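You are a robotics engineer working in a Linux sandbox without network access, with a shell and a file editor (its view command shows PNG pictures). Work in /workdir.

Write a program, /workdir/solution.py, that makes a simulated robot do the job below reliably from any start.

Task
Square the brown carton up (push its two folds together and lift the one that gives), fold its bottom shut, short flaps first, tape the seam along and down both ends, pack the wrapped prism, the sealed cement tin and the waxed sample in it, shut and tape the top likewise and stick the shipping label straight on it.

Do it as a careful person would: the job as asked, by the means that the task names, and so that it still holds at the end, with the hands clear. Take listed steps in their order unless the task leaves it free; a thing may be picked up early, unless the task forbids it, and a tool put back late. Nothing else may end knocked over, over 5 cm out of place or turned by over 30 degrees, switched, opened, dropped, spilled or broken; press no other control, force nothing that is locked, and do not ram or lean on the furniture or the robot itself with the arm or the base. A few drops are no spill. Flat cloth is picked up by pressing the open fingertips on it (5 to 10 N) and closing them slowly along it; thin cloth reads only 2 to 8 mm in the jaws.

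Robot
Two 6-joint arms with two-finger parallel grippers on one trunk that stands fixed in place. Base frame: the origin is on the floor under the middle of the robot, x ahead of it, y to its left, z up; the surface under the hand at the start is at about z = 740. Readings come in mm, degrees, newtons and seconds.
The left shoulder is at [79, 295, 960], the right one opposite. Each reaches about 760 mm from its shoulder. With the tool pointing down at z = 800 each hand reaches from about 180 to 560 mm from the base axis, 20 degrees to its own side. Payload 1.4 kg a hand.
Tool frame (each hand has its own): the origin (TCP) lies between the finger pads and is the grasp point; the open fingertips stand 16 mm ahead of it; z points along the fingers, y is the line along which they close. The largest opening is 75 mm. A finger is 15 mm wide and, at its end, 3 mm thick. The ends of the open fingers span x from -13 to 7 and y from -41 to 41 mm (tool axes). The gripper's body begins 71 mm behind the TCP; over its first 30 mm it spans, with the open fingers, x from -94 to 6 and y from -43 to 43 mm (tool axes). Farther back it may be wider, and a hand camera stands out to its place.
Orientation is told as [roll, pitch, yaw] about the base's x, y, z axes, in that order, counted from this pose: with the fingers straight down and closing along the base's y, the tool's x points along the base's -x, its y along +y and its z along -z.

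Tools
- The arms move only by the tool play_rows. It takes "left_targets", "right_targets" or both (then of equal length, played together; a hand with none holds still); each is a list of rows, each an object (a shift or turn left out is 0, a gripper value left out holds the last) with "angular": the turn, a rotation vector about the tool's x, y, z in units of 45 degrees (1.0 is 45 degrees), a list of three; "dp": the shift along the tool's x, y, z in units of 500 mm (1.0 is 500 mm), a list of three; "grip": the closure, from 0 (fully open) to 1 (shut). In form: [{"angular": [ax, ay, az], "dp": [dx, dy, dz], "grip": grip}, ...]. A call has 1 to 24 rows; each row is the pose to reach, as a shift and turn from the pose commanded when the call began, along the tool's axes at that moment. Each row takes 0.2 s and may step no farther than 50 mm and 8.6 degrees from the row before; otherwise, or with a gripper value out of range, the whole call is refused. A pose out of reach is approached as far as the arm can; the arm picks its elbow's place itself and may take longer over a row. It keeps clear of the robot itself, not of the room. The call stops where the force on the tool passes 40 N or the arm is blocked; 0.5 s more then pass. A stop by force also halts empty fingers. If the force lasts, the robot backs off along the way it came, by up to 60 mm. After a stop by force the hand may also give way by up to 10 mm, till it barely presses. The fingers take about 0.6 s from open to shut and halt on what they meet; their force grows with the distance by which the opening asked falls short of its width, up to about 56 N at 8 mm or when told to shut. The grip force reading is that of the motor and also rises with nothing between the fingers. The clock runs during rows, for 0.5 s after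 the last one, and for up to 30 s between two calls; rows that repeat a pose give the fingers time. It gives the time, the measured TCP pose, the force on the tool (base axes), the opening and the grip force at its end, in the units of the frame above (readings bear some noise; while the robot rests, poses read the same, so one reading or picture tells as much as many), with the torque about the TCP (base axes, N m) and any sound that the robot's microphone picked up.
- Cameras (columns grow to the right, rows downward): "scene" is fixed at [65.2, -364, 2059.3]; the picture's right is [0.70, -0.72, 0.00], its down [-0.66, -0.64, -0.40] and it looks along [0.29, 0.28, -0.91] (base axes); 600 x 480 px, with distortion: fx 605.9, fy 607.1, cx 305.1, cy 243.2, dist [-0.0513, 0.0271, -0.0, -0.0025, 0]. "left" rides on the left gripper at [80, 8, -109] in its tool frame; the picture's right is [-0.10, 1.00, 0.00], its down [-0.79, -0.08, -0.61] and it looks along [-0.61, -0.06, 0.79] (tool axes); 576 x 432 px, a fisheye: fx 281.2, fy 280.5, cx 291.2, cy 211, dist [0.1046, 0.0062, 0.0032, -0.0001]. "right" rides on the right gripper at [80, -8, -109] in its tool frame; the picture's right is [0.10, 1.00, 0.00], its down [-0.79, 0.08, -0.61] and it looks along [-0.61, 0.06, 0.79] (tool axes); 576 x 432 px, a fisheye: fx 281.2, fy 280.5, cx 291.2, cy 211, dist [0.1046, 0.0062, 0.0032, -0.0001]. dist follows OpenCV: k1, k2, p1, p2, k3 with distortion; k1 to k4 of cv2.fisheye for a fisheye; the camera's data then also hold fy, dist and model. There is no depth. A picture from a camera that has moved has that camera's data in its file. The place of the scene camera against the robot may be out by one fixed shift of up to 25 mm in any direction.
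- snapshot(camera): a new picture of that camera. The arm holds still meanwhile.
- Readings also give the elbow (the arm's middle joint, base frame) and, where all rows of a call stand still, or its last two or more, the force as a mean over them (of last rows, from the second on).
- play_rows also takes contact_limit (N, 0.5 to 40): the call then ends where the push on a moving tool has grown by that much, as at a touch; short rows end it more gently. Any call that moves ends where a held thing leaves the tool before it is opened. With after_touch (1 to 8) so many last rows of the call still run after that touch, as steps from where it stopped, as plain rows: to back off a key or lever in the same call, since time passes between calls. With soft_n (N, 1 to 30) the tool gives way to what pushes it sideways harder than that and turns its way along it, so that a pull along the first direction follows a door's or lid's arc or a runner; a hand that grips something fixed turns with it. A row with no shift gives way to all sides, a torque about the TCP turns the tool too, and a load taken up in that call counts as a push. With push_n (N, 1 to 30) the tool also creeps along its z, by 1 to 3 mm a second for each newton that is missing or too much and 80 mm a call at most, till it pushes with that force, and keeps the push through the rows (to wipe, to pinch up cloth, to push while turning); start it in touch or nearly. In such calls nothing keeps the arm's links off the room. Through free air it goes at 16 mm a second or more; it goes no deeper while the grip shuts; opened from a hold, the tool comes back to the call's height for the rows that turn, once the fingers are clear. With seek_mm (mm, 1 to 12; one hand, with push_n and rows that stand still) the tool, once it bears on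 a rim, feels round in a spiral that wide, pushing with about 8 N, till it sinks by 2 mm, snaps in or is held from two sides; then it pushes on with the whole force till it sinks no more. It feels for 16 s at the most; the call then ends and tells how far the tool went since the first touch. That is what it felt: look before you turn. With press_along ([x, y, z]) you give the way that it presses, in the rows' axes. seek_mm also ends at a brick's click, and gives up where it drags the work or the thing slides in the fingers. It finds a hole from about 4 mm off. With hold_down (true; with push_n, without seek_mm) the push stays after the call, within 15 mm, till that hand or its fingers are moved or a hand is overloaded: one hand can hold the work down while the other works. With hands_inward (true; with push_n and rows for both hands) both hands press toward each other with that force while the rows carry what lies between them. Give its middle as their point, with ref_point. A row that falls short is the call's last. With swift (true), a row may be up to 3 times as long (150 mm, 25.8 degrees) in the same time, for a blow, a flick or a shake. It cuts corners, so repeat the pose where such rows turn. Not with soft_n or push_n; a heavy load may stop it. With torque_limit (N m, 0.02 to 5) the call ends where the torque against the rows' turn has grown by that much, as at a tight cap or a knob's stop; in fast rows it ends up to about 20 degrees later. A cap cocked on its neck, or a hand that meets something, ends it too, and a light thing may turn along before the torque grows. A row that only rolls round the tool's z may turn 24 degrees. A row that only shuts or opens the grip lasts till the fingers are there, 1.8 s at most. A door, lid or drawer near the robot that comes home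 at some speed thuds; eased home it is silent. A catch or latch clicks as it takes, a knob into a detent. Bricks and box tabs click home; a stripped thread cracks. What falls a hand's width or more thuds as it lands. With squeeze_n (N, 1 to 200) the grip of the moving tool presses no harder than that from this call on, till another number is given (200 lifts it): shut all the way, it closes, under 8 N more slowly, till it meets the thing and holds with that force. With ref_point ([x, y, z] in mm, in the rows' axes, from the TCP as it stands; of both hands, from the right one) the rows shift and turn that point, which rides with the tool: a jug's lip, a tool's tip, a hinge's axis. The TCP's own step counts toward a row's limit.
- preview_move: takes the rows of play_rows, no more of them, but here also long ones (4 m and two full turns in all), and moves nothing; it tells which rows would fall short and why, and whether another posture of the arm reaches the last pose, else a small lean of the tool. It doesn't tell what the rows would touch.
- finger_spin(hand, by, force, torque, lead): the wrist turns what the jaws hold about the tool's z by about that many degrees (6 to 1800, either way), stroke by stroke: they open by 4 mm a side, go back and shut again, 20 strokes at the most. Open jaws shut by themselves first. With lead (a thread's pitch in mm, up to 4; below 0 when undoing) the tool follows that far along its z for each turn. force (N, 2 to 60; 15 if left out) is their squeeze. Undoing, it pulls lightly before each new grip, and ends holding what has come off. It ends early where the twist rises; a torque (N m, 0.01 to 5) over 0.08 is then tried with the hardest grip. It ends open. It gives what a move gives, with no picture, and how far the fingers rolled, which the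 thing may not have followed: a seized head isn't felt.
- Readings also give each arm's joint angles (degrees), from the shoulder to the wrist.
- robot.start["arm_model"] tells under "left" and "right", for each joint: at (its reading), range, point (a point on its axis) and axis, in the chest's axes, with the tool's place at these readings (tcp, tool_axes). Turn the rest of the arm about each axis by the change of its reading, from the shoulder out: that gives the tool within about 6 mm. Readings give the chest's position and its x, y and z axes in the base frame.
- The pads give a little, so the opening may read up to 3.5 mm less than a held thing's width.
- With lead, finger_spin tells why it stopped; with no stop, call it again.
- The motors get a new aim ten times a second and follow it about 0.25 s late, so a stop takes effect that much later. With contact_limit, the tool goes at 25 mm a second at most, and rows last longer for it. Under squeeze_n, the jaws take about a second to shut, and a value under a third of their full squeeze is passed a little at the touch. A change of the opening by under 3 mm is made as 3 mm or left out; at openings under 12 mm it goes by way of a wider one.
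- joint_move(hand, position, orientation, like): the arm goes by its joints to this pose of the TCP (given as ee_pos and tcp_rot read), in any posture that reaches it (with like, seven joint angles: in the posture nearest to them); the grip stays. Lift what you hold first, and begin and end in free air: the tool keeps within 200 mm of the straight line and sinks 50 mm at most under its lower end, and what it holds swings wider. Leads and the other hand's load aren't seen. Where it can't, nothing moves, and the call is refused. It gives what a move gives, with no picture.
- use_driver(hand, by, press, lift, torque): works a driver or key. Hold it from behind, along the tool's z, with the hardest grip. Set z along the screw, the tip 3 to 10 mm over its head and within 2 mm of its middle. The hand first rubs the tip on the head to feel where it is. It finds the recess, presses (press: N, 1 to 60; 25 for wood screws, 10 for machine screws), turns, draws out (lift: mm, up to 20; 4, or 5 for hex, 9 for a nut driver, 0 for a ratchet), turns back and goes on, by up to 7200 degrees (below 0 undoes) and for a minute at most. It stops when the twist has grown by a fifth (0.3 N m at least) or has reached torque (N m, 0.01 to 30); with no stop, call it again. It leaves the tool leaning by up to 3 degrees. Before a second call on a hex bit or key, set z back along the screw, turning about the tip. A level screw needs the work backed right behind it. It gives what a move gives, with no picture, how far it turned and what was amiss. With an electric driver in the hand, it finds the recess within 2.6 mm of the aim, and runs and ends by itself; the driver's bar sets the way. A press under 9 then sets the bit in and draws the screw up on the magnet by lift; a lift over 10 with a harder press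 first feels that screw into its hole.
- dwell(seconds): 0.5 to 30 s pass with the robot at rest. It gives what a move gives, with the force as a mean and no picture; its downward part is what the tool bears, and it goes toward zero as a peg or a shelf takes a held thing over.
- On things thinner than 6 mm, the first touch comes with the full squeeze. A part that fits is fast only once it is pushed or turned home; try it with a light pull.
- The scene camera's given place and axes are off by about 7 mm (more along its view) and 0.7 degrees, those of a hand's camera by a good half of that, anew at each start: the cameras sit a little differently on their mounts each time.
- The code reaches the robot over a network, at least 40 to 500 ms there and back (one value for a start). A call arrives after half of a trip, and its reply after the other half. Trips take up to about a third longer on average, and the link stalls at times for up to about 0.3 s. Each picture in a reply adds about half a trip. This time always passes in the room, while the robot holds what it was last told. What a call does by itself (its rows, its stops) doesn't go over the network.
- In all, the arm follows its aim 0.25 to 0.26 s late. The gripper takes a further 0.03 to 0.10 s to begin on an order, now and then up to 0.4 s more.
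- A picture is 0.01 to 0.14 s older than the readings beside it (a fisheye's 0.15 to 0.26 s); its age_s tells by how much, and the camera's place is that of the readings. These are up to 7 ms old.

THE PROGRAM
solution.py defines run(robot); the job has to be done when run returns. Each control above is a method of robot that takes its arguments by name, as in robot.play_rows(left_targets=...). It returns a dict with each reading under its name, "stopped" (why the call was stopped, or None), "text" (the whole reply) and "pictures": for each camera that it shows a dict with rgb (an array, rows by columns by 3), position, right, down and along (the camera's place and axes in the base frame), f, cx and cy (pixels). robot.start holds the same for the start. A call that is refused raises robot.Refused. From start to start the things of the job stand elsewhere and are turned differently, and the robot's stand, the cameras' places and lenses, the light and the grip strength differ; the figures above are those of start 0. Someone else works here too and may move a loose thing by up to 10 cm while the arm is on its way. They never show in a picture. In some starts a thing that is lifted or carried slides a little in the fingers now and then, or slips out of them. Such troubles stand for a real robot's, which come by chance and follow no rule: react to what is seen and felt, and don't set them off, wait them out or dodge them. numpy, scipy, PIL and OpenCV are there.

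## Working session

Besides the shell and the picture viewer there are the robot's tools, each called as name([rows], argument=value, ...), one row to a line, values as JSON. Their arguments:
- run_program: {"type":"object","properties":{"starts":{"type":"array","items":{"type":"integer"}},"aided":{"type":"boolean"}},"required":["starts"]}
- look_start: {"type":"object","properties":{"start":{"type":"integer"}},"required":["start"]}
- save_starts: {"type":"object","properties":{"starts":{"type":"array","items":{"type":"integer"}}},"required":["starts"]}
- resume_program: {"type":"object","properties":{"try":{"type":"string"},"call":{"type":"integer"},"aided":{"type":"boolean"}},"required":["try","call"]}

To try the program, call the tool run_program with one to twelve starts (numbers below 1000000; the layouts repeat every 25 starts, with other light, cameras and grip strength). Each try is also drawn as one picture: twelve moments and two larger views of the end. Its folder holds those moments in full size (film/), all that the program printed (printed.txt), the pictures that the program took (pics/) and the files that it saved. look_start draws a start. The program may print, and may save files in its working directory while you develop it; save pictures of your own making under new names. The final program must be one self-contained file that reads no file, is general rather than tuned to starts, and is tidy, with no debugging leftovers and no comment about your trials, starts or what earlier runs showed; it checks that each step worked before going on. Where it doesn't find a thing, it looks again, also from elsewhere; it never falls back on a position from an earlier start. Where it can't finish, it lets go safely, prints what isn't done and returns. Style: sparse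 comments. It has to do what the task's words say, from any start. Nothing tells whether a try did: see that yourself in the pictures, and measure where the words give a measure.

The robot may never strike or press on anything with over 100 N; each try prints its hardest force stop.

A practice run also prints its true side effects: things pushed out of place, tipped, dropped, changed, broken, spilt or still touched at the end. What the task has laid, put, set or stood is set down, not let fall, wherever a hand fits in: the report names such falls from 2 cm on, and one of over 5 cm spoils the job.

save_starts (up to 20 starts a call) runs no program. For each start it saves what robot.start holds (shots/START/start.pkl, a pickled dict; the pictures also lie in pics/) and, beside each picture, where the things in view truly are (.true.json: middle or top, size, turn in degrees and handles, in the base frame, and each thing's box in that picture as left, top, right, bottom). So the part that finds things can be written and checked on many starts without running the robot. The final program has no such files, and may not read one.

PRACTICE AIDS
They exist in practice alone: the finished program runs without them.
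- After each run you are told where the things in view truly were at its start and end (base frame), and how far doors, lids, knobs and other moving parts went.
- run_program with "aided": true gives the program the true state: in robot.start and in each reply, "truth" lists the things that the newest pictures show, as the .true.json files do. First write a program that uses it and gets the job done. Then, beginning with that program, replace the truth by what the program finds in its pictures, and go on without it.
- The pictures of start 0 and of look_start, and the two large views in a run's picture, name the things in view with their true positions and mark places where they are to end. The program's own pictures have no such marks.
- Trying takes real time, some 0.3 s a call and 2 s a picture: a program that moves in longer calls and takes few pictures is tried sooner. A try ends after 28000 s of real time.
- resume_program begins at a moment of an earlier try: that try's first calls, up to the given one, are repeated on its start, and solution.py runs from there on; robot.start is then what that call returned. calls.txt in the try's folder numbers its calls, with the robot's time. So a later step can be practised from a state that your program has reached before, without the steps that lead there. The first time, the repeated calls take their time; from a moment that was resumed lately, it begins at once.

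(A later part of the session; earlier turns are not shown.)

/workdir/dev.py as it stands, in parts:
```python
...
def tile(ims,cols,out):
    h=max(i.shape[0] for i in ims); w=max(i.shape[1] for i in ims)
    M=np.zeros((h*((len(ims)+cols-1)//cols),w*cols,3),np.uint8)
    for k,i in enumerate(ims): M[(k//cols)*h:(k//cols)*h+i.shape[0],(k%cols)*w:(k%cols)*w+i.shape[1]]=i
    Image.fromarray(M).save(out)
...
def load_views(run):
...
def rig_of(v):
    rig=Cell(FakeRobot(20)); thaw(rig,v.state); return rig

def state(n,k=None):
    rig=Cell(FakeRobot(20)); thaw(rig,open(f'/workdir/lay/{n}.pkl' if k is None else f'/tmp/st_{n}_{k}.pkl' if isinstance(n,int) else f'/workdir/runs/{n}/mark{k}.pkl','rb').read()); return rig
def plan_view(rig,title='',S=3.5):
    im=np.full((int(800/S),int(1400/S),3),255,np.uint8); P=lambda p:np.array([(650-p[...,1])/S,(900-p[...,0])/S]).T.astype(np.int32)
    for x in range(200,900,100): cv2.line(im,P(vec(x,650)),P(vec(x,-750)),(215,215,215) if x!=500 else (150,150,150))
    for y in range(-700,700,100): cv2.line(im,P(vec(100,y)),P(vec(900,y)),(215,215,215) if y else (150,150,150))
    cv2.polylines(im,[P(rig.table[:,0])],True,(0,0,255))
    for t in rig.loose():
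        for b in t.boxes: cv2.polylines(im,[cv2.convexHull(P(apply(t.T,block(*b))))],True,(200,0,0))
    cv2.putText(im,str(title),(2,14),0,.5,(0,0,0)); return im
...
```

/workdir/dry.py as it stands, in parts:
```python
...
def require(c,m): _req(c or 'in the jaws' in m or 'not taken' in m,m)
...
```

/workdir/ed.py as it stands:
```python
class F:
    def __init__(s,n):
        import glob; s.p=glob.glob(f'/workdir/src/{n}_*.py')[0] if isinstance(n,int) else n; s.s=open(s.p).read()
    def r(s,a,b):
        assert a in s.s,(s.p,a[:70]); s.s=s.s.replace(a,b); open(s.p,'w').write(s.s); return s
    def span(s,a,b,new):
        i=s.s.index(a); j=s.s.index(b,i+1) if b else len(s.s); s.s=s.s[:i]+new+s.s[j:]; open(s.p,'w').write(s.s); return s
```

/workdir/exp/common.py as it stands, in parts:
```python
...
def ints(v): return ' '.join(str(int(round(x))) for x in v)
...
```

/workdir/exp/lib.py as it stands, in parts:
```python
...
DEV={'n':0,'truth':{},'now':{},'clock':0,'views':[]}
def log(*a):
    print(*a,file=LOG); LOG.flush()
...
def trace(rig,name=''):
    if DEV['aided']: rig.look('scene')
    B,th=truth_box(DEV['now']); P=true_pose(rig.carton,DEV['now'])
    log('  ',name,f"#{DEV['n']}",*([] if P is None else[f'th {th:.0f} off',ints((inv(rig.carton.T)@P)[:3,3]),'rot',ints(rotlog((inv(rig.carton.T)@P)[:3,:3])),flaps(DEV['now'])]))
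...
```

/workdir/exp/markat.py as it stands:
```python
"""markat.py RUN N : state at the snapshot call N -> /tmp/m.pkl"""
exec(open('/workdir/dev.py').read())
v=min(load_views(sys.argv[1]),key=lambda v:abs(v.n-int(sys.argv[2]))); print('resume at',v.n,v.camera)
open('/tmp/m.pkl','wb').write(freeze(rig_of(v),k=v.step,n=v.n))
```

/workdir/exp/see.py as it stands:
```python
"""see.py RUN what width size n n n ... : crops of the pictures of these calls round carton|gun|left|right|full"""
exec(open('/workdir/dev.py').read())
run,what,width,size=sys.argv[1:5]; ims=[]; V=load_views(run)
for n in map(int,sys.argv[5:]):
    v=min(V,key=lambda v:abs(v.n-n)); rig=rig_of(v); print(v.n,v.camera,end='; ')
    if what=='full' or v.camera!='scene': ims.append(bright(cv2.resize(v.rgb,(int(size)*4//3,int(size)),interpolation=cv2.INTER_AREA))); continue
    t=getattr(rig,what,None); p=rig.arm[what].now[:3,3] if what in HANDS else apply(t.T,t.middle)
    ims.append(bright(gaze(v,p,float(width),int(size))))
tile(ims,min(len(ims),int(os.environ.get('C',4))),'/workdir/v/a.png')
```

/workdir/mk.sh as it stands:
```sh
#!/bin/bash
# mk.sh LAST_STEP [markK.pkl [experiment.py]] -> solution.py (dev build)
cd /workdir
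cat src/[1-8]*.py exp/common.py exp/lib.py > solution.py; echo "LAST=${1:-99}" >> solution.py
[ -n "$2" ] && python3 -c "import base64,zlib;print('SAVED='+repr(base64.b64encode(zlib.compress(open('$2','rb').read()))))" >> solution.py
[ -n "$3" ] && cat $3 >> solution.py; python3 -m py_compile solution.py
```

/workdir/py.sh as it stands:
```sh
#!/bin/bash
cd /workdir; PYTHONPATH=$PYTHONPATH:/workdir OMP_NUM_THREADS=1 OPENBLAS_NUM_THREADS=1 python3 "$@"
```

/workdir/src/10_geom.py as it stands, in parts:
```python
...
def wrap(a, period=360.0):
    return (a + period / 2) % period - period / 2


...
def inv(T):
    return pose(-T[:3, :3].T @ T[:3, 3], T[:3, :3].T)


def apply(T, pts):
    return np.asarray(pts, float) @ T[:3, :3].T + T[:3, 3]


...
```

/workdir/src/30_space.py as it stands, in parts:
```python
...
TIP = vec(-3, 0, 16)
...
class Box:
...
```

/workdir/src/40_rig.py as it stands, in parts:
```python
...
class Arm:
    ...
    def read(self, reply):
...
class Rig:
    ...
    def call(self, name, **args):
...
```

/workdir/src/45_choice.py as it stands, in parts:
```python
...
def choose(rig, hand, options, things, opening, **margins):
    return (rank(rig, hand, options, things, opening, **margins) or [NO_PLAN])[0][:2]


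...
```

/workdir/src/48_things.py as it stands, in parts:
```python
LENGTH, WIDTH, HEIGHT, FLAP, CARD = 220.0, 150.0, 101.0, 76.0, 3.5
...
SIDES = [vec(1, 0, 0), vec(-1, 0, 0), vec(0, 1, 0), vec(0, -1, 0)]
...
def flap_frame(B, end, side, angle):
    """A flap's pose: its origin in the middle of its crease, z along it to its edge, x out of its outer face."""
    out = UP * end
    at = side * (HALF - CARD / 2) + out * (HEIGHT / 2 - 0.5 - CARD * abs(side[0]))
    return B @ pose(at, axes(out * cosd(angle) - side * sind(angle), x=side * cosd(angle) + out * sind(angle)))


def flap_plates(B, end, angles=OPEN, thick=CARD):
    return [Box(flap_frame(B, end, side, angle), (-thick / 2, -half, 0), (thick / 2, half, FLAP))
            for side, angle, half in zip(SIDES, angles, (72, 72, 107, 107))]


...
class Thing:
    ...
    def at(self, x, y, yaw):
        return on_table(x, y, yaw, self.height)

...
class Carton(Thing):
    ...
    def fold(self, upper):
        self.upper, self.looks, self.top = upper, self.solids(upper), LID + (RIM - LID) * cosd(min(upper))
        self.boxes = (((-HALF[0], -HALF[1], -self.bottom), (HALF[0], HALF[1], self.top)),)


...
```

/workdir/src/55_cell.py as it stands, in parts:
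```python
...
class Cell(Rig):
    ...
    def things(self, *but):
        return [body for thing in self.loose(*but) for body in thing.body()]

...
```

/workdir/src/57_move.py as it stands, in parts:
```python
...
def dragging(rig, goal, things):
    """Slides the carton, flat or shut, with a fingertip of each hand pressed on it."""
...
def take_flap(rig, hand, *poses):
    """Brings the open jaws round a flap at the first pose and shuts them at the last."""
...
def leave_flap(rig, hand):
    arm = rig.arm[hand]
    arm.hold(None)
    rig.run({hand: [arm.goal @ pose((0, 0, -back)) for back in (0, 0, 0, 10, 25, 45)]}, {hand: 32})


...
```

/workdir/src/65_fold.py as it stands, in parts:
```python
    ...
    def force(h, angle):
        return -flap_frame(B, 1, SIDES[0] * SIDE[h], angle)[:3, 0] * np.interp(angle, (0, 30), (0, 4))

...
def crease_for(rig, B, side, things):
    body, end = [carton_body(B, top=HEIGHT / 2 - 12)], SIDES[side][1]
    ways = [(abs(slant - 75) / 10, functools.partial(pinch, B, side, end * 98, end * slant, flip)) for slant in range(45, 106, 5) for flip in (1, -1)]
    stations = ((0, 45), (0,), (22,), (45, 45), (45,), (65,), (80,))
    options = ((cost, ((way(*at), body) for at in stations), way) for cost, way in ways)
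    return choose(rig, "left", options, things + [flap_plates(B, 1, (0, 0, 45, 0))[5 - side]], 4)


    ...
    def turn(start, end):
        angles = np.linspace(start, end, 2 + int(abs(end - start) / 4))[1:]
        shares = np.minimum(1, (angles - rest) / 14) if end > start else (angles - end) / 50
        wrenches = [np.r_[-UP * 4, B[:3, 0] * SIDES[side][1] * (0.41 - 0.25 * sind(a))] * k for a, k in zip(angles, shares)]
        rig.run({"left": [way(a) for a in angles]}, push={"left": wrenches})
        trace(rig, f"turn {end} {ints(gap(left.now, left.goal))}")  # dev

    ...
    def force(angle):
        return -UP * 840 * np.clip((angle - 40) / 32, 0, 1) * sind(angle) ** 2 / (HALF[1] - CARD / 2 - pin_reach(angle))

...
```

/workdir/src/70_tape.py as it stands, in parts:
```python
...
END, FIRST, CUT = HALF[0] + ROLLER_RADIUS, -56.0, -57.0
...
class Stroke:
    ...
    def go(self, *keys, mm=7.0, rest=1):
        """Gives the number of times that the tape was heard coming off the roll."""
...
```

View /workdir/v/a.png

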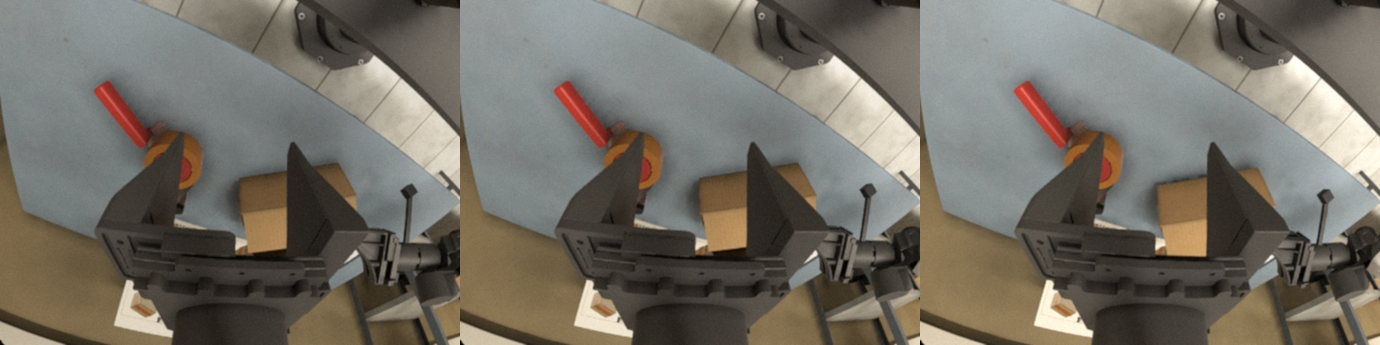

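```bash
cd /workdir && sed -n '1,/^def crease_for/p' src/65_fold.py; sed -n '/^def past/,$p' src/50_sight.py; sed -n '/^def viewing_posture/,/^def [a-u]/p' src/52_calib.py
```

```text
def astride(B, hand, along, across):
    """Axes of a hand that closes across the seam, leaning inward along it and away from the robot."""
    return B[:3, :3] @ rx(across) @ ry(SIDE[hand] * along) @ axes(-UP, x=(SIDE[hand], 0, 0))


def against(F, R, radius):
    """Pose of a shut hand that touches the outside of a flap at its middle, with its tip or with its side."""
    T = place(apply(F, (0, 0, radius)), R, TIP)
    p = apply(inv(F) @ T, SHUT_FINGERS)
    height = p[:, 0] + 2 * np.maximum(0, p[:, 2] - FLAP)
    weight = np.exp((height.min() - height) / 2)
    return shifted(T, F[:3, :3] @ (CARD / 2 - height.min(), -weight @ p[:, 1] / weight.sum(), 0))


def overfold(carton):
    """How far the short flaps can be pushed in."""
    return 140 if carton.lower == OPEN else 128


def short_for(rig, B, things):
    last, dice, near = overfold(rig.carton), rig.dice(), wall_plates(B) + flap_plates(B, 1)[2:]

    def touch(h, R, angle, off=0.0):
        F = flap_frame(B, 1, SIDES[0] * SIDE[h], angle)
        return shifted(against(F, R, np.interp(angle, (90, 120), (58, 52))), F[:3, 0] * off)

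    def options(h):
        for _ in range(70):
            along, across, spin = dice.uniform((20, -20, -25), (172 - last, 20, 25))
            way = functools.partial(touch, h, astride(B, h, along, across) @ rz(spin))
            yield abs(across) / 5 + abs(spin) / 10, ((way(*at), near) for at in ((0, 15), (50,), (90,), (last,), (65, 70))), way

    return choose_pair(rig, options, things)


def short_cost(rig, B, things):
    return total_of(lambda: short_for(rig, B, things)[0], lambda: truing_for(rig, B, things)[0] - 12 if rig.carton.lower == OPEN else 0)


def truing_for(rig, B, things):
    return choose_pair(rig, lambda h: pinches(rig.carton, int(h == "left"), [B]), things, (38, 38))


def true_up(rig):
    """Sets the corners square with a pinch on each short flap; askew, the carton would collapse when they are pushed."""
    B = rig.carton.T
    grasps = truing_for(rig, B, rig.things(rig.carton))[1]
    require(grasps, "the short flaps are out of reach")
    above = [B @ grasps[h] @ pose((0, 0, -45)) for h in HANDS]
    for h, T in zip(HANDS, above):
        rig.travel(h, T, rig.things(), opening=38)
    rig.watch()
    rig.trim(*HANDS)
    rig.go_both(*[B @ grasps[h] for h in HANDS], mm=10)
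    rig.run({h: [arm.aim] for h, arm in rig.arm.items()}, dict.fromkeys(HANDS, 0), rest=8)
    trace(rig, "trued")  # dev
    require(all(1.2 < arm.opening < 6 for arm in rig.arm.values()), "a short flap is not in the jaws")
    rig.run({h: [arm.aim] for h, arm in rig.arm.items()}, dict.fromkeys(HANDS, 32), rest=2)
    rig.go_both(*above, mm=15)
    trace(rig, "left")  # dev


def fold_short(rig):
    """Pushes both short flaps in at once, well past shut, and holds them there till their creases have set."""
    position(rig, short_cost, [(440, -30, -90)], carrying, 20)
    carton, B, last = rig.carton, rig.carton.T, overfold(rig.carton)
    ways = short_for(rig, B, rig.things(carton))[1]
    require(ways, "the short flaps are out of reach")

    def force(h, angle):
        return -flap_frame(B, 1, SIDES[0] * SIDE[h], angle)[:3, 0] * np.interp(angle, (0, 30), (0, 4))

    if carton.lower == carton.upper == OPEN:
        true_up(rig)
    for h in HANDS:
        rig.travel(h, ways[h](0, 15), rig.things(), opening=0)
    rig.watch()
    rig.trim(*HANDS)
    rig.go_both(*[ways[h](0) for h in HANDS], mm=5)
    angles = np.linspace(0, last, 29)[1:]
    rig.follow({h: [ways[h](a) for a in angles] for h in HANDS}, {h: [force(h, a) for a in angles] for h in HANDS}, 2, 4)
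    carton.fold((80, 80, 0, 0))
    rig.call("dwell", seconds=12)
    trace(rig, f"in {[round(rig.arm[h].miss) for h in HANDS]}")  # dev
    rig.run({h: [ways[h](a, (last - a) / 4) for a in np.linspace(last, 65, 8)] for h in HANDS})
    rig.go_both(*[ways[h](65, 70) for h in HANDS])
    require(not upstanding(rig), "a short flap has not stayed down")


def upstanding(rig):
    """Looks at everything, and gives the flaps that should lie folded in but are seen standing against the table."""
    views, carton, found = rig.review(), rig.carton, []
    for side, angle in enumerate(carton.upper):
        points = apply(flap_frame(carton.T, 1, SIDES[side], 5), [(0, y, z) for y in range(-60, 61, 10) for z in (45, 55, 65)])
        seen = []
        for view in views:
            eye, px = view.T[:3, 3], view.project(points)
            behind = eye + (points - eye) * (eye[2] - TABLE) / np.maximum(eye[2] - points[:, 2:], 1)
            free = (view.sample(px, clear_of(view, rig.loose(), 4)) > 0.9) & [rig.inland(p) > 25 for p in behind]
            seen += list(view.sample(px, share(view, "card"))[free])
        log("   flap", side, angle, len(seen), round(sum(seen))) if angle and sum(seen) > 2 else 0  # dev
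        if angle > 30 and len(seen) > 5 and np.mean(seen) > 0.6:
            found.append(side)
    return found


def spanning(B, tilt, twist, depth):
    """Pose of an open hand with a fingertip on each short flap, leaning away from the far long flap."""
    out = SIDES[2]
    R = B[:3, :3] @ rz(twist) @ axes(out * sind(tilt) - UP * cosd(tilt), x=-out)
    return place(apply(B, out * (108 * sind(tilt) / cosd(tilt) - 66) + UP * (HEIGHT / 2 - depth)), R, TIP)


def span_for(rig, B, things):
    walls = wall_plates(B)
    ways = [(abs(tilt - 23) / 2 + abs(twist) / 2, functools.partial(spanning, B, tilt, twist)) for tilt in (15, 20, 25, 30) for twist in (0, -8, 8)]
    return choose(rig, "right", [(cost, [way(-95), (way(30), walls)], way) for cost, way in ways], things, 75)


def crease_for(rig, B, side, things):
def past(views, thing, others):
    """The views without the other things that may hide the thing, or be taken for it."""
    views = [copy.copy(view) for view in views]
    for view in views:
        far = {t: norm(apply(t.T, t.middle) - view.T[:3, 3]) for t in (thing, *others) if t.T is not None}
        view.clear = clear_of(view, [t for t in others if t.hint == thing.hint or far[t] < far.get(thing, 0)], 1)
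    return views


def level_map(views, colour, z, others=()):
    """The share of a colour all over a level plane, leaving out the other things."""
    grid = level_grid(z, 5)
    total, weight = np.zeros((2, *grid.shape[:2]), np.float32)
    for view in views:
        px, sight = view.project(grid), grid - view.T[:3, 3]
        seen = view.sample(px, clear_of(view, others)) * (-sight[..., 2] > 0.5 * np.linalg.norm(sight, axis=-1))
        total += view.sample(px, share(view, colour)) * seen
        weight += seen
    return grid, total / np.maximum(weight, 1)


def table_outline(views, known):
    """The convex hull of what is seen of the table top, and of points known to lie on it."""
    grid, table = level_map(views, "table", TABLE)
    count, labels, stats, _ = cv2.connectedComponentsWithStats(
        cv2.morphologyEx((table > 0.55).astype(np.uint8), cv2.MORPH_OPEN, cv2.getStructuringElement(cv2.MORPH_ELLIPSE, (7, 7))))
    large = [k for k in range(1, count) if stats[k, 4] > 0.04 * stats[1:, 4].max()]
    return cv2.convexHull(np.vstack([grid[np.isin(labels, large)], *known])[:, :2].astype(np.float32))


def silhouette(solids, eye, step):
    """Points on the outline of convex solids as seen from the eye, as weights of their corners, and the normals there."""
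    corners = np.vstack(solids) - eye
    local = corners @ axes(corners.mean(0), x=(1, 0.3, 0.1))
    weights, normals, cones, first = [], [], [], 0
    for solid in solids if local[:, 2].min() > 15 else []:
        own = local[first:first + len(solid)]
        a = first + cv2.convexHull((1000 * own[:, :2] / own[:, 2:]).astype(np.float32), returnPoints=False)[:, 0]
        b, first = np.roll(a, -1), first + len(solid)
        n = np.cross(corners[b], corners[a])
        cones.append(n / (np.linalg.norm(n, axis=1)[:, None] + 1e-9))
        run = np.r_[0, np.cumsum(np.linalg.norm(n, axis=1) / np.linalg.norm(corners[a], axis=1))]
        edge, t = np.divmod(np.interp(np.arange(step / 2, run[-1], step), run, np.arange(len(run))), 1)
        edge, pick = edge.astype(int), np.eye(len(corners))
        weights.append(pick[a[edge]] * (1 - t[:, None]) + pick[b[edge]] * t[:, None])
        normals.append(cones[-1][edge])
    weights, normals = np.vstack([np.zeros((0, len(corners))), *weights]), np.vstack([np.zeros((0, 3)), *normals])
    free = np.ones(len(weights), bool)
    for cone, off in itertools.product(cones, (0.3, 5)):
        free &= ((weights @ corners + off * normals) @ cone.T).max(1) > 0
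    return weights[free], normals[free]


def edges(view, colour, points, normals, reach):
    """Searches so far (mm) along the normals for where a colour ends: which points show, which have an edge, and how far out."""
    pixel = max(0.6, norm(points.mean(0) - view.T[:3, 3]) / view.f[0])
    steps = np.arange(-6 - round(2 * reach / pixel), 7 + round(2 * reach / pixel)) * pixel / 2
    lines = view.project(points[:, None] + normals[:, None] * steps[:, None])
    own, clear = view.sample(lines, share(view, colour)), view.sample(lines, view.clear) > 0.9
    fits = clear[:, :-12] & clear[:, 12:] & (np.maximum(own[:, :-12], own[:, 3:-9]) > 0.65) & (own[:, 12:] < 0.4)
    slope = (own[:, 4:-8] - own[:, 8:-4]) * fits
    peak = np.abs(np.arange(slope.shape[1]) - slope.argmax(1)[:, None]) <= 3
    weight = np.maximum(slope, 0) ** 2 * peak + 1e-12
    return clear[:, len(steps) // 2], slope.max(1) > 0.15, weight @ steps[6:-6] / weight.sum(1)


def traced(looks, views, reach, step=8.0):
    """For each view and colour: the outline's weights, the edges found, their normals, and how many points show."""
    for view, (colour, solids) in itertools.product(views, looks.items()):
        weights, normals = silhouette(solids, view.T[:3, 3], step)
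        if len(weights):
            points = weights @ np.vstack(solids)
            shown, good, out = edges(view, colour, points, normals, reach)
            yield view, colour, weights[good], (points + normals * out[:, None])[good], normals[good], (shown | good).sum()


def placed(looks, T):
    return {colour: [apply(T, solid) for solid in solids] for colour, solids in looks.items()}


def nudged(T, x):
    return pose(T[:3, 3] + (x[0], x[1], 0), rz(x[2]) @ T[:3, :3])


def robust_fit(misfit, x, scale, weight, rounds=2):
    """Gauss-Newton steps on Cauchy-weighted misfits, with a unit prior on x. Also gives the doubt that is left."""
    for _ in range(rounds):
        r = misfit(x)
        J = np.column_stack([(misfit(x + d * 1e-3) - r) / 1e-3 for d in np.eye(len(x))])
        step = np.zeros(len(x))
        for _ in range(6):
            w = weight ** 2 / (1 + ((r + J @ step) / scale) ** 2)
            spread = np.linalg.inv(J.T @ (J * w[:, None]) + np.eye(len(x)))
            step = -spread @ (J.T @ (w * r) + x)
        x = x + step
    return x, np.sqrt(np.diag(spread))


def fit_outline(shape, doubt, views, reaches=(12, 8, 5, 4)):
    """Fits the numbers that shape() takes to the pictures. Also gives their doubt and the share of the outline that agrees."""
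    def misfit(x):
        corners = {colour: np.vstack(solids) for colour, solids in shape(x * doubt).items()}
        return np.concatenate([[0]] + [((w @ corners[colour] - p) * n).sum(1) for _, colour, w, p, n, _ in found])

    x = np.zeros(len(doubt))
    for reach in reaches:
        found = list(traced(shape(x * doubt), views, reach))
        x, left = robust_fit(misfit, x, reach / 2.5, 0.25, 1)
    return x * doubt, left * doubt, (np.abs(misfit(x)) < 3.5).sum() / (4 + sum(f[-1] for f in found))


def agreement(looks, views, shifts, depth):
    """How well the outline agrees with the pictures after each of the shifts."""
    total, count = np.zeros(len(shifts)), 1
    for view, (colour, solids) in itertools.product(views, looks.items()):
        weights, normals = silhouette(solids, view.T[:3, 3], np.ptp(np.vstack(solids), axis=0).max() / 12)
        if len(weights):
            inner, outer = (view.project(weights @ np.vstack(solids) + side * depth * normals + shifts[:, None]) for side in (-1, 1))
            own = share(view, colour)
            value = view.sample(inner, own) * (1 - view.sample(outer, own)) * view.sample(outer, view.clear) - view.sample(inner, share(view, "table"))
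            total += (value * view.sample(inner, view.clear)).sum(1)
            count += len(weights)
    return total / count


def sweep(thing, views, T, reach, turn):
    """The best pose on a coarse grid round T."""
    corners = np.vstack(sum(thing.looks.values(), []))
    size, middle = np.ptp(corners, axis=0), (corners.min(0) + corners.max(0)) / 2
    step = 12.0 if size[1] > 125 else 7.0
    line = np.arange(-(reach // step), reach // step + 1) * step
    shifts = np.array([(x, y, 0) for x in line for y in line if math.hypot(x, y) <= reach])
    turns = np.linspace(-turn, turn, 1 + 2 * math.ceil(turn * size.max() / step / 130)) if thing.period else [0]
    best = (-math.inf, T)
    for P in (turned(T, rz(a), apply(T, middle)) for a in turns):
        values = agreement(placed(thing.looks, P), views, shifts, 0.75 * step)
        if values.max() > best[0]:
            best = (values.max(), shifted(P, shifts[values.argmax()]))
    return best


def shows(thing, views, T, colour=None):
    """The largest share of a thing's middle part that one of the views shows, in this colour if one is given."""
    corners = next(iter(thing.looks.values()))[0]
    points = apply(T, np.vstack([corners.mean(0) + (corners - corners.mean(0)) * k for k in (0.15, 0.35, 0.55, 0.75)]))
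    return max(v.sample(v.project(points), v.clear * (share(v, colour) if colour else 1)).mean() for v in views)


def refine(thing, views, T, within=4):
    """How well the pictures fit the thing near T (0 where they do not place it within so many mm), and its pose."""
    x, doubt, agreed = fit_outline(lambda x: placed(thing.looks, nudged(T, x)), vec(12, 12, 6 if thing.period else 0.01), views)
    return agreed * (doubt[:2].max() < within and shows(thing, views, nudged(T, x), thing.hint) > 0.1), nudged(T, x)


def track(thing, views, T):
    """Like refine, for a thing that may have been shifted."""
    near = refine(thing, views, T)
    if near[0] > 0.66:
        return near
    far = refine(thing, views, sweep(thing, views, T, 130, 45)[1])
    return far if far[0] > near[0] + 0.05 else near


def likeliest(found):
    return max([(0.0, None), *found], key=lambda f: f[0])


def corner_of(blank, views):
    """How far the lying carton stands open."""
    def fit(corner):
        x, _, agreed = fit_outline(lambda x: placed(blank.solids(corner and max(6, corner + x[3])), nudged(blank.T, x)), vec(10, 10, 4, 8), views)
        return agreed + 0.06 * (corner == 0), corner and max(6, corner + x[3])

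    score, corner = max(map(fit, (0, 20, 40, 55, 70, 85)))
    return corner if score > 0.6 else blank.corner


def discover(thing, views, table, others):
    """Like refine, for a thing that may lie anywhere on the table."""
    corners = np.vstack(next(iter(thing.looks.values())))
    size, middle = np.ptp(corners, axis=0), (corners.min(0) + corners.max(0)) / 2
    grid, hint = level_map(views, thing.hint, TABLE + thing.height + middle[2], others)
    on_top = cv2.fillConvexPoly(np.zeros(hint.shape, np.uint8), ((table[:, 0] - grid[0, 0, :2]) / 5)[:, ::-1].astype(np.int32), 1)
    hint, found = cv2.GaussianBlur(hint * on_top, (0, 0), size[:2].min() / 15), []
    for _ in range(5):
        seed = grid[np.unravel_index(hint.argmax(), hint.shape)]
        if hint.max() > 0.04:
            best = sorted(views, key=lambda v: -shows(thing, [v], place(seed, rz(-90), middle)) - 0.2 * (not v.fisheye))
            found.append(sweep(thing, best[:2], place(seed, rz(-90), middle), 20 + size.max() / 4, thing.period / 2))
        hint *= np.linalg.norm(grid - seed, axis=-1) > 30 + size.max() / 3
    return likeliest(refine(thing, views, T) for _, T in sorted(found, key=lambda f: -f[0])[:3])
def viewing_posture(rig, hand, target, eye, things, slack=60.0):
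    """A free posture with the hand's camera near `eye` and the target in the clear part of its picture."""
    arm, options = rig.arm[hand], []
    things = list(things) + TRUNK + [TABLE_TOP, rig.other(hand).bulk()]
    sight = axes((-0.35, 0.04 * SIDE[hand], 0.93), x=(1, 0, 0)).T
    for k in range(400):
        off = rig.rng.normal(0, slack * k / 400, 3)
        R = axes(np.asarray(target) - eye - off, x=(-1, 0, -1)) @ rz(rig.rng.uniform(-130, 130)) @ sight
        q, spare = arm.solve(place(eye + off, R, CAMERA_AT[hand]))
        if spare > 4:
            options.append((norm(off) + 0.04 * reach_of(q - arm.aim) + max(0, 65 - q[2]), k, q))
    for _, _, q in sorted(options):
        if rig.unfolded(hand, q) and room(arm.balls(q), things) > 20:
            return q
    return None
```

```bash
cd /workdir && cat > /tmp/e.py <<'E'
from ed import F
F(65).r('''    return choose(rig, "left", options, things + [flap_plates(B, 1, (0, 0, 45, 0))[5 - side]], 4)''','''    opposite = Box(flap_frame(B, 1, SIDES[5 - side], 45 * (side == 3)), (-5, -118, 0), (5, 118, FLAP))
    return choose(rig, "left", options, things + [opposite], 4)''').r('''functools.partial(pinch, B, side, end * 98, end * slant, flip)) for slant in range(45, 106, 5) for flip in (1, -1)]''','''functools.partial(pinch, B, side, end * 100, end * slant, flip, radius=58))
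            for slant in range(45, 106, 5) for flip in (1, -1)]''').span('''    rest = carton.upper[side]
''','''def fold_long''','''    rest = reached = carton.upper[side]
    take_flap(rig, "left", way(rest))
    for angle in (30, 46, 62, 80):
        if angle > reached and left.miss < 22:
            turn(reached, angle)
            reached = angle
    free = left.miss < 22
    stays = max(rest, 0.67 * (reached - (12.8 if free else 25)))
    carton.fold(carton.upper[:side] + (round(stays),) + carton.upper[side + 1:])
    rig.call("dwell", seconds=4 if free else 0.5)
    turn(reached, stays)
    leave_flap(rig, "left")
    require(free, "a long flap is caught on something")


''').r("if carton.upper[2] < 30:","if carton.upper[2] < 40:").r("if carton.upper[3] < 30:","if carton.upper[3] < 40:").r("abs(aside) < 15 and","abs(aside) < 9 and")
F(57).r("angle=0.0, back=0.0):","angle=0.0, back=0.0, radius=63):").r("(0, along, 63)","(0, along, radius)").r("min(angle, 77)","min(angle, 76)")
F(70).r('''    stroke.go((-END, FIRST, 92, 0, 0), (-END, FIRST, 92, 6, 0), rest=3)''','''    rips = stroke.go((-END, FIRST, 92, 0, 0), (-END, FIRST, 92, 6, 0), rest=3)''').r("rips = stroke.go((-END, -36,","rips += stroke.go((-END, -36,")
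E
python3 /tmp/e.py; grep -v follow runs/114_start12/log.txt | sed -n 3,34p | grep -v -E "own|took|saw" | cut -c1-110; cat > /tmp/a.py <<'E'
exec(open('/workdir/dev.py').read())
rig=state('114_start9',12); B=rig.carton.at(493,-178,-53)
for s in (2,3):
    c,w=crease_for(rig,B,s,rig.things(rig.carton)); print(s,c,w and w.args[2:])
ims=[plan_view(state('114_start12',k),k) for k in (2,3)]
V=load_views('114_start14'); ims.append(plan_view(rig_of(V[-1]),14)); print([ (t['name'],t.get('middle')) for v in V[-6:] for t in v.truth.values() if 'gun' in t['name'] or 'leaf' in t['name']])
tile(ims,3,'/workdir/v/a.png')
E
./py.sh /tmp/a.py; for r in 9 18 19; do grep -A2 -h "gun -126 -56" runs/114_start$r/log.txt | cut -c1-70 | sed 's/  */ /g; s/gun -126 -.. 92 6 .//; s/gun -98 19 90 0 0//' | head -11| tr '\n' '|'; echo; done
```

```text
misfit 0.29
== 1 finding the things #35 t67 cpu5
== 2 squaring the carton #39 t70 cpu7
position squaring_cost (339 -276 -90) here 179
   goal (358 -6 -95) 40
shift wrapped prism left (409 54 -101) to (448 270 -36) 1
shift sealed cement tin left (354 -85 -90) to (325 250 -107) 2
!! 65 ['stopped in row 10 (left hand): the held thing left the tool; the commanded pose is now the measured on
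TROUBLE 65 stopped in row 10 (left hand): the held thing left the tool; the commanded pose is now the measured
position squaring_cost (340 -277 -90) here 179
   goal (346 -82 -94) 28
position squaring_cost (347 -209 -95) here 124
   goal (346 -82 -94) 28
position squaring_cost (348 -177 -96) here 113
   goal (346 -82 -94) 28
position squaring_cost (346 -146 -95) here 102
   goal (346 -82 -94) 28
position squaring_cost (348 -113 -95) here 101
   pushed 19 #130 th 19 off -6 2 0 rot 0 0 1 0 0 0 0/0 0 0 -
   swing 88 -12 6 5 #133 th 97 off 3 4 0 rot 0 0 0 0 0 0 0/0 0 - 0
   swing 95 -1 7 -3 #135 th 103 off 7 5 0 rot 0 0 0 0 0 0 0/0 4 - 0
   swing 141 6 9 13 #140 th 135 off -13 6 0 rot 0 0 -1 0 - 0 0/0 1 0 0
   swing 88 -3 3 7 #143 th 92 off -14 6 0 rot 0 0 -1 0 0 0 0/0 - 0 0
== 3 folding the short bottom flaps #148 t342 cpu85 th 92 0 0 - -/0 - - -
position short_cost (355 -97 818 z->174) here 999
   goal (338 -48 -90) 45
   via False
2 4.301016742291585 (np.float64(100.0), np.float64(75.0), 1)
3 10.335333536537117 (np.float64(-100.0), np.float64(-80.0), -1)
[]
  at -119 3 -62 F -8 -1 -4|rip, rip  at -125 1 -39 F -5 0 -6|rip  at -87 1 14 F -3 -1 -2|--|  at -119 2 -61 F -9 0 -4|rip  at -125 2 -43 F -7 0 -6|rip, rip  at -88 2 15 F -4 -1 -2|--|rip  at -117 3 -62 F -8 -2 -5|  at -125 -1 -37 F -6 0 -7|  at -93 1 16 F -3 -2 -3|
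  at -122 2 -59 F -8 0 -3|rip, rip  at -125 2 -42 F -5 2 -6|rip  at -93 1 18 F -3 -1 -2|--|rip  at -122 1 -57 F -7 -2 -5|snap, rip, rip  at -125 2 -37 F -7 0 -7|rip  at -98 -1 18 F -2 -2 -4|
  at -119 0 -66 F -9 -1 -4|rip  at -124 1 -47 F -7 0 -6|rip, rip  at -89 -1 9 F -4 -2 -3|--|rip  at -120 -3 -60 F -7 -3 -5|snap, rip  at -125 -1 -42 F -6 0 -6|rip  at -91 -1 13 F -1 -3 -4|
```

View /workdir/v/a.png

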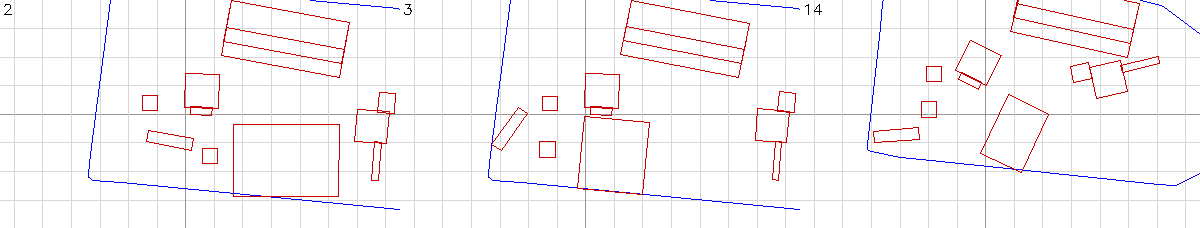

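```bash
cd /workdir && cat > /tmp/e.py <<'E'
from ed import F
F(70).r('''    rips = stroke.go((-END, FIRST, 92, 0, 0), (-END, FIRST, 92, 6, 0), rest=3)''','''    stroke.go((-END, FIRST, 92, 0, 0), (-END, FIRST, 92, 6, 0), rest=3)''').r("rips += stroke.go((-END, -36,","rips = stroke.go((-END, -36,")
E
python3 /tmp/e.py; cat > /tmp/a.py <<'E'
exec(open('/workdir/dev.py').read())
print([(v.n,v.camera[0],round(rig_of(v).carton.T[1,3])) for v in load_views('114_start12') if 66<v.n<100])
E
./py.sh /tmp/a.py; ./py.sh exp/see.py 114_start14 full 0 400 267 276 278
```

```text
[(70, 's', -276), (71, 'l', -276), (72, 'r', -276), (75, 's', -277), (76, 'l', -277), (77, 'r', -277), (82, 's', -82), (83, 'l', -82), (84, 'r', -82), (87, 's', -209), (88, 'l', -209), (89, 'r', -209), (94, 's', -82), (95, 'l', -82), (96, 'r', -82), (99, 's', -177)]
267 scene; 276 scene; 278 right; 
```

View /workdir/v/a.png

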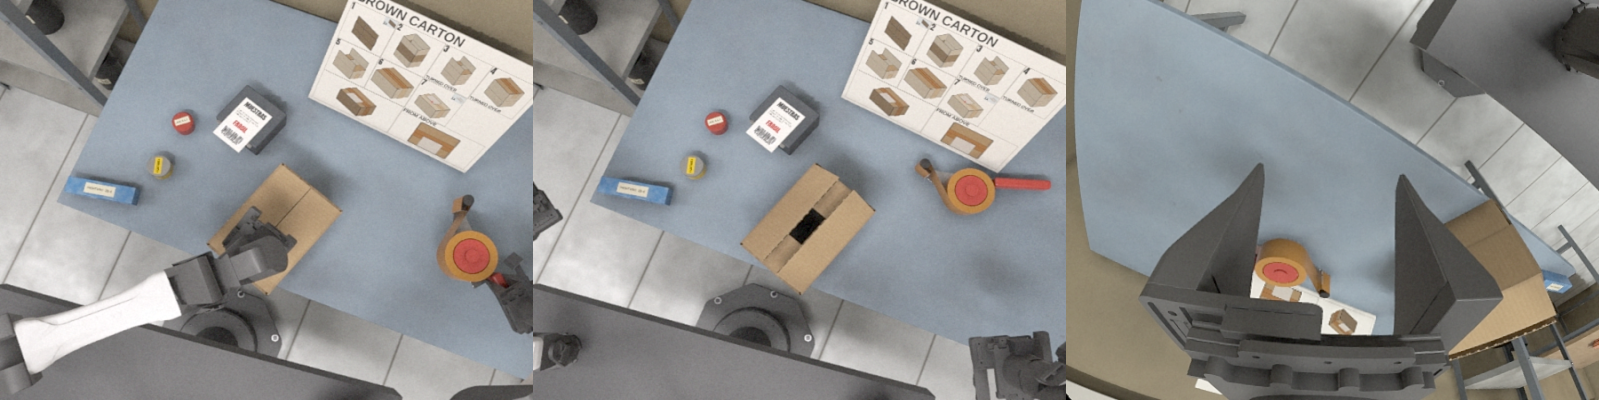

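```bash
cd /workdir; ./py.sh exp/markat.py 114_start12 89; cat > /tmp/x.py <<'E'
def main(rig):
    goal=rig.carton.at(346,-82,-94); C=rig.carton.T
    move=dragging(rig,goal,rig.things(rig.carton))[1]
    def tr(r): trace(r,' '.join(f"{ints(apply(inv(C)@a.now,TIP))} lag {ints((a.now-a.goal)[:3,3]@C[:3,:3])} F {ints(a.force@C[:3,:3])} |" for a in r.arm.values()))
    w=rig.watch
    def watch(*a): w(*a); DEV['chunk']=4; DEV['trace']=tr; log(*[np.round((inv(C)@a.goal)[:3,:3].T,2).tolist() for a in rig.arm.values()])
    rig.watch=watch
    move()
E
./mk.sh 12 /tmp/m.pkl /tmp/x.py
```

```text
resume at 89 right
```

resume_program(try="114_start12", call=89, aided=true)

```text
start 12: the program ran to its end; ended at 214 s after 21 calls; force stops 0; side effects: none; picture: runs/116_start12/film.png
truly, at the start (base frame, mm): brown carton middle [339.0, -275.0, 742.0], turned -90.0 degrees; wrapped prism middle [409.0, 55.0, 760.0], turned 79.0 degrees; brown carton inside top [295.0, -274.0, 818.0], turned -90.0 degrees; sealed cement tin middle [355.0, -84.0, 760.0], turned 81.0 degrees; waxed sample middle [539.0, 126.0, 760.0], turned -88.0 degrees; shipping label middle [555.0, -56.0, 815.0], turned -93.0 degrees; brown carton left wall middle [339.0, -240.0, 748.0], turned to 2.0 degrees (shut 90.0, open 0.0); brown carton left bottom flap middle [254.0, -239.0, 748.0], turned to 0.0 degrees (shut 90.0, open 0.0); brown carton front bottom flap middle [250.0, -274.0, 742.0], turned to 0.0 degrees (shut 90.0, open 0.0); brown carton left top flap middle [424.0, -240.0, 748.0], turned to 0.0 degrees (shut 90.0, open 0.0); brown carton front top flap middle [428.0, -275.0, 742.0], turned to 0.0 degrees (shut 90.0, open 0.0); brown carton back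 wall middle [339.0, -425.0, 751.0], turned to 178.0 degrees (shut 90.0, open 0.0); brown carton back bottom flap middle [250.0, -424.0, 751.0], turned to 0.0 degrees (shut 90.0, open 0.0); brown carton back top flap middle [427.0, -425.0, 751.0], turned to 0.0 degrees (shut 90.0, open 0.0); label feeder middle [581.0, -57.0, 777.0], turned -93.0 degrees
truly, at the end (base frame, mm): brown carton middle [348.0, -169.0, 742.0], turned -96.0 degrees; wrapped prism middle [449.0, 265.0, 760.0], turned 144.0 degrees; brown carton inside top [304.0, -165.0, 818.0], turned -96.0 degrees; sealed cement tin middle [377.0, 134.0, 760.0], turned 77.0 degrees; waxed sample middle [539.0, 126.0, 760.0], turned -88.0 degrees; shipping label middle [555.0, -56.0, 815.0], turned -93.0 degrees; brown carton back wall middle [333.0, -318.0, 751.0], turned to 178.0 degrees (shut 90.0, open 0.0); brown carton back bottom flap middle [244.0, -309.0, 751.0], turned to 0.0 degrees (shut 90.0, open 0.0); brown carton back top flap middle [421.0, -327.0, 751.0], turned to 0.0 degrees (shut 90.0, open 0.0); brown carton front bottom flap middle [260.0, -160.0, 742.0], turned to 0.0 degrees (shut 90.0, open 0.0); brown carton left wall middle [351.0, -134.0, 748.0], turned to 2.0 degrees (shut 90.0, open 0.0); brown carton front top flap middle [436.0, -178.0, 742.0], turned to 0.0 degrees (shut 90.0, open 0.0); brown carton left bottom flap middle [267.0, -126.0, 748.0], turned to 0.0 degrees (shut 90.0, open 0.0); brown carton left top flap middle [436.0, -143.0, 748.0], turned to 0.0 degrees (shut 90.0, open 0.0); label feeder middle [581.0, -57.0, 777.0], turned -93.0 degrees; red tape gun middle [422.0, -657.0, 769.0], turned -5.0 degrees
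truly, parts that move: brown carton left wall turns from 90 (shut) to 0 (open) degrees: 2 at the start, 2 to 2 on the way, 2 at the end; brown carton left bottom flap turns from 90 (shut) to 0 (open) degrees: 0 at the start, 0 to 0 on the way, 0 at the end; brown carton front bottom flap turns from 90 (shut) to 0 (open) degrees: 0 at the start, 0 to 0 on the way, 0 at the end; brown carton left top flap turns from 90 (shut) to 0 (open) degrees: 0 at the start, 0 to 0 on the way, 0 at the end; brown carton front top flap turns from 90 (shut) to 0 (open) degrees: 0 at the start, 0 to 0 on the way, 0 at the end; brown carton back wall turns from 90 (shut) to 0 (open) degrees: 178 at the start, 178 to 178 on the way, 178 at the end; brown carton back bottom flap turns from 90 (shut) to 0 (open) degrees: 0 at the start, 0 to 0 on the way, 0 at the end; brown carton back top flap turns from 90 (shut) to 0 (open) degrees: 0 at the start, 0 to 0 on the way, 0 at the end
```

```bash
cd /workdir && R=$(ls -d runs/* | sort -V | tail -1); cat $R/log.txt | cut -c1-140; ./py.sh exp/see.py $(basename $R) carton 640 400 96 100 104
```

```text
[[-0.81, 0.58, -0.02], [0.54, 0.76, 0.36], [0.22, 0.28, -0.93]] [[0.97, -0.22, -0.13], [-0.23, -0.97, -0.08], [-0.11, 0.11, -0.99]]
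   -78 -15 15 lag 4 -4 2 F 0 0 0 | 185 0 18 lag -5 2 2 F 0 0 1 | #96 th 2 off -2 0 0 rot 0 0 0 0 0 0 0/0 0 0 0
   -83 -18 4 lag -1 -7 -6 F 1 -2 5 | 182 -4 12 lag -8 -1 -2 F 3 0 4 | #98 th 2 off -2 0 0 rot 0 0 0 0 0 0 0/0 0 0 0
   -118 -22 4 lag -7 -7 -7 F 4 0 3 | 150 -8 12 lag -11 -3 -2 F 1 2 0 | #100 th 2 off -24 -1 0 rot 0 0 -1 0 0 0 0/0 0 0 0
   -164 -32 -4 lag -14 -12 -15 F 2 0 2 | 108 -9 13 lag -13 -2 -1 F 0 3 -1 | #102 th 2 off -39 -3 0 rot 0 0 -1 0 0 0 0/0 0 - 0
   -198 -39 -4 lag -9 -14 -14 F 4 1 2 | 67 -10 14 lag -16 0 0 F 0 -1 1 | #104 th 2 off -39 -3 0 rot 0 0 -1 0 0 0 0/0 - 0 0
   -217 -42 -4 lag -9 -15 -15 F 2 0 1 | 47 -11 13 lag -16 1 -1 F 2 -1 1 | #106 th 2 off -39 -3 0 rot 0 0 -1 0 0 0 0/0 - 0 0
   -198 -26 24 lag 9 0 2 F -1 0 -2 | 54 -4 34 lag -10 7 8 F 1 0 -2 | #108 th 2 off -39 -3 0 rot 0 0 -1 0 0 0 0/0 - 0 0
   -200 -27 41 lag 7 -1 0 F -1 -1 -1 | 56 -8 50 lag -8 3 6 F -1 0 -1 | #110 th 2 off -39 -3 0 rot 0 0 -1 0 0 0 0/0 - 0 0
96 scene; 100 scene; 104 scene; 
```

View /workdir/v/a.png

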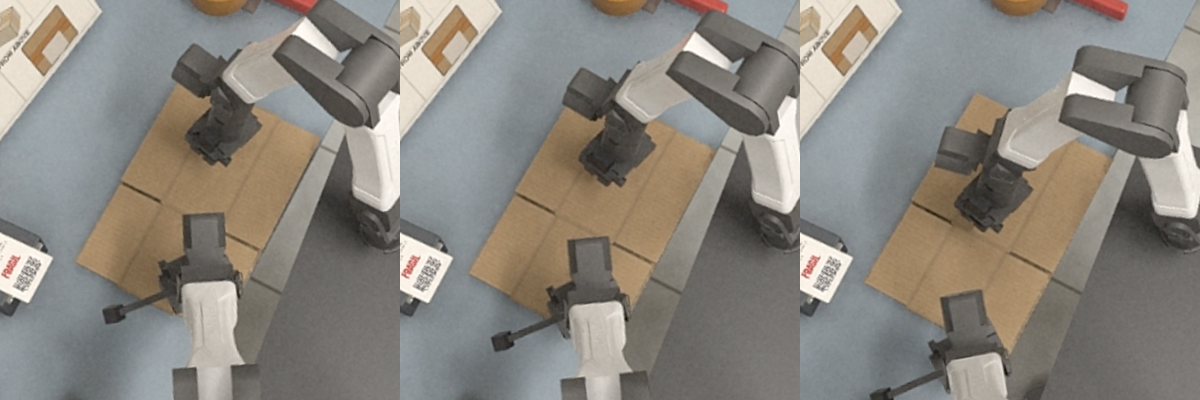

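```bash
cd /workdir && cat > /tmp/e.py <<'E'
from ed import F
F(57).r("press, spin = 5.0 if flat else 9.0, wrap(","press, spin = 10.0, wrap(").r("for patience in (6, 15, 30, 60, 999):","for patience in (6, 15, 25, 35, 45, 55, 65, 999):")
E
python3 /tmp/e.py; ./mk.sh 12 /tmp/m.pkl /tmp/x.py
```

```text
(no output)
```

resume_program(try="114_start12", call=89, aided=true)

```text
start 12: the program ran to its end; ended at 214 s after 21 calls; force stops 0; side effects: none; picture: runs/117_start12/film.png
truly, at the start (base frame, mm): brown carton middle [339.0, -275.0, 742.0], turned -90.0 degrees; wrapped prism middle [409.0, 55.0, 760.0], turned 79.0 degrees; brown carton inside top [295.0, -274.0, 818.0], turned -90.0 degrees; sealed cement tin middle [355.0, -84.0, 760.0], turned 81.0 degrees; waxed sample middle [539.0, 126.0, 760.0], turned -88.0 degrees; shipping label middle [555.0, -56.0, 815.0], turned -93.0 degrees; brown carton left wall middle [339.0, -240.0, 748.0], turned to 2.0 degrees (shut 90.0, open 0.0); brown carton left bottom flap middle [254.0, -239.0, 748.0], turned to 0.0 degrees (shut 90.0, open 0.0); brown carton front bottom flap middle [250.0, -274.0, 742.0], turned to 0.0 degrees (shut 90.0, open 0.0); brown carton left top flap middle [424.0, -240.0, 748.0], turned to 0.0 degrees (shut 90.0, open 0.0); brown carton front top flap middle [428.0, -275.0, 742.0], turned to 0.0 degrees (shut 90.0, open 0.0); brown carton back wall middle [339.0, -425.0, 751.0], turned to 178.0 degrees (shut 90.0, open 0.0); brown carton back bottom flap middle [250.0, -424.0, 751.0], turned to 0.0 degrees (shut 90.0, open 0.0); brown carton back top flap middle [427.0, -425.0, 751.0], turned to 0.0 degrees (shut 90.0, open 0.0); label feeder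 middle [581.0, -57.0, 777.0], turned -93.0 degrees
truly, at the end (base frame, mm): brown carton middle [350.0, -95.0, 742.0], turned -94.0 degrees; wrapped prism middle [449.0, 265.0, 760.0], turned 144.0 degrees; brown carton inside top [305.0, -92.0, 818.0], turned -94.0 degrees; sealed cement tin middle [377.0, 134.0, 760.0], turned 77.0 degrees; waxed sample middle [539.0, 126.0, 760.0], turned -88.0 degrees; shipping label middle [555.0, -56.0, 815.0], turned -93.0 degrees; brown carton back wall middle [339.0, -244.0, 751.0], turned to 178.0 degrees (shut 90.0, open 0.0); brown carton right wall middle [337.0, -280.0, 744.0], turned to 2.0 degrees (shut 90.0, open 0.0); brown carton left wall middle [352.0, -60.0, 748.0], turned to 2.0 degrees (shut 90.0, open 0.0); brown carton right bottom flap middle [252.0, -274.0, 744.0], turned to -0.0 degrees (shut 90.0, open 0.0); brown carton back bottom flap middle [251.0, -238.0, 751.0], turned to 0.0 degrees (shut 90.0, open 0.0); brown carton left bottom flap middle [268.0, -54.0, 748.0], turned to 0.0 degrees (shut 90.0, open 0.0); brown carton right top flap middle [422.0, -285.0, 744.0], turned to -0.0 degrees (shut 90.0, open 0.0); brown carton back top flap middle [428.0, -251.0, 751.0], turned to 0.0 degrees (shut 90.0, open 0.0); brown carton left top flap middle [437.0, -66.0, 748.0], turned to 0.0 degrees (shut 90.0, open 0.0); brown carton front bottom flap middle [261.0, -89.0, 742.0], turned to 0.0 degrees (shut 90.0, open 0.0)
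truly, parts that move: brown carton left wall turns from 90 (shut) to 0 (open) degrees: 2 at the start, 2 to 2 on the way, 2 at the end; brown carton left bottom flap turns from 90 (shut) to 0 (open) degrees: 0 at the start, 0 to 0 on the way, 0 at the end; brown carton front bottom flap turns from 90 (shut) to 0 (open) degrees: 0 at the start, 0 to 0 on the way, 0 at the end; brown carton left top flap turns from 90 (shut) to 0 (open) degrees: 0 at the start, 0 to 0 on the way, 0 at the end; brown carton front top flap turns from 90 (shut) to 0 (open) degrees: 0 at the start, 0 to 0 on the way, 0 at the end; brown carton back wall turns from 90 (shut) to 0 (open) degrees: 178 at the start, 178 to 178 on the way, 178 at the end; brown carton back bottom flap turns from 90 (shut) to 0 (open) degrees: 0 at the start, 0 to 0 on the way, 0 at the end; brown carton back top flap turns from 90 (shut) to 0 (open) degrees: 0 at the start, 0 to 0 on the way, 0 at the end
```

```bash
cd /workdir && R=$(ls -d runs/* | sort -V | tail -1); cat $R/log.txt | cut -c1-112
```

```text
[[-0.81, 0.58, -0.02], [0.54, 0.76, 0.36], [0.22, 0.28, -0.93]] [[0.97, -0.22, -0.13], [-0.23, -0.97, -0.08], [-
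   -77 -15 16 lag 4 -4 3 F 0 0 1 | 185 0 18 lag -6 2 2 F 0 0 1 | #96 th 2 off -2 0 0 rot 0 0 0 0 0 0 0/0 0 0 0
   -84 -20 3 lag -2 -8 -8 F 1 -2 11 | 182 -4 12 lag -8 -2 -2 F 2 -2 11 | #98 th 2 off -2 0 0 rot 0 0 0 0 0 0 0/0
   -120 -25 2 lag -9 -10 -8 F 5 0 7 | 145 -7 12 lag -15 -2 -3 F 4 2 5 | #100 th 2 off -31 -2 0 rot 0 0 0 0 0 0 0
   -159 -30 2 lag -9 -10 -8 F 5 1 8 | 104 -10 12 lag -18 -2 -2 F 3 3 4 | #102 th 2 off -64 -5 0 rot 0 0 0 0 0 0 
   -198 -34 2 lag -10 -10 -9 F 5 1 7 | 62 -13 13 lag -20 -3 -2 F 2 -1 5 | #104 th 2 off -97 -7 0 rot 0 0 0 0 0 0
   -217 -36 2 lag -9 -10 -9 F 3 1 5 | 44 -11 13 lag -19 0 -2 F 0 -2 6 | #106 th 2 off -113 -7 0 rot 0 0 1 0 0 0 
   -201 -22 25 lag 5 3 2 F 1 -1 0 | 54 -4 35 lag -10 7 8 F 0 0 0 | #108 th 2 off -113 -7 0 rot 0 0 1 0 0 0 0/0 0
   -203 -24 41 lag 4 2 1 F 0 0 -1 | 55 -7 51 lag -9 4 6 F 0 -1 -1 | #110 th 2 off -113 -7 0 rot 0 0 1 0 0 0 0/0 
```

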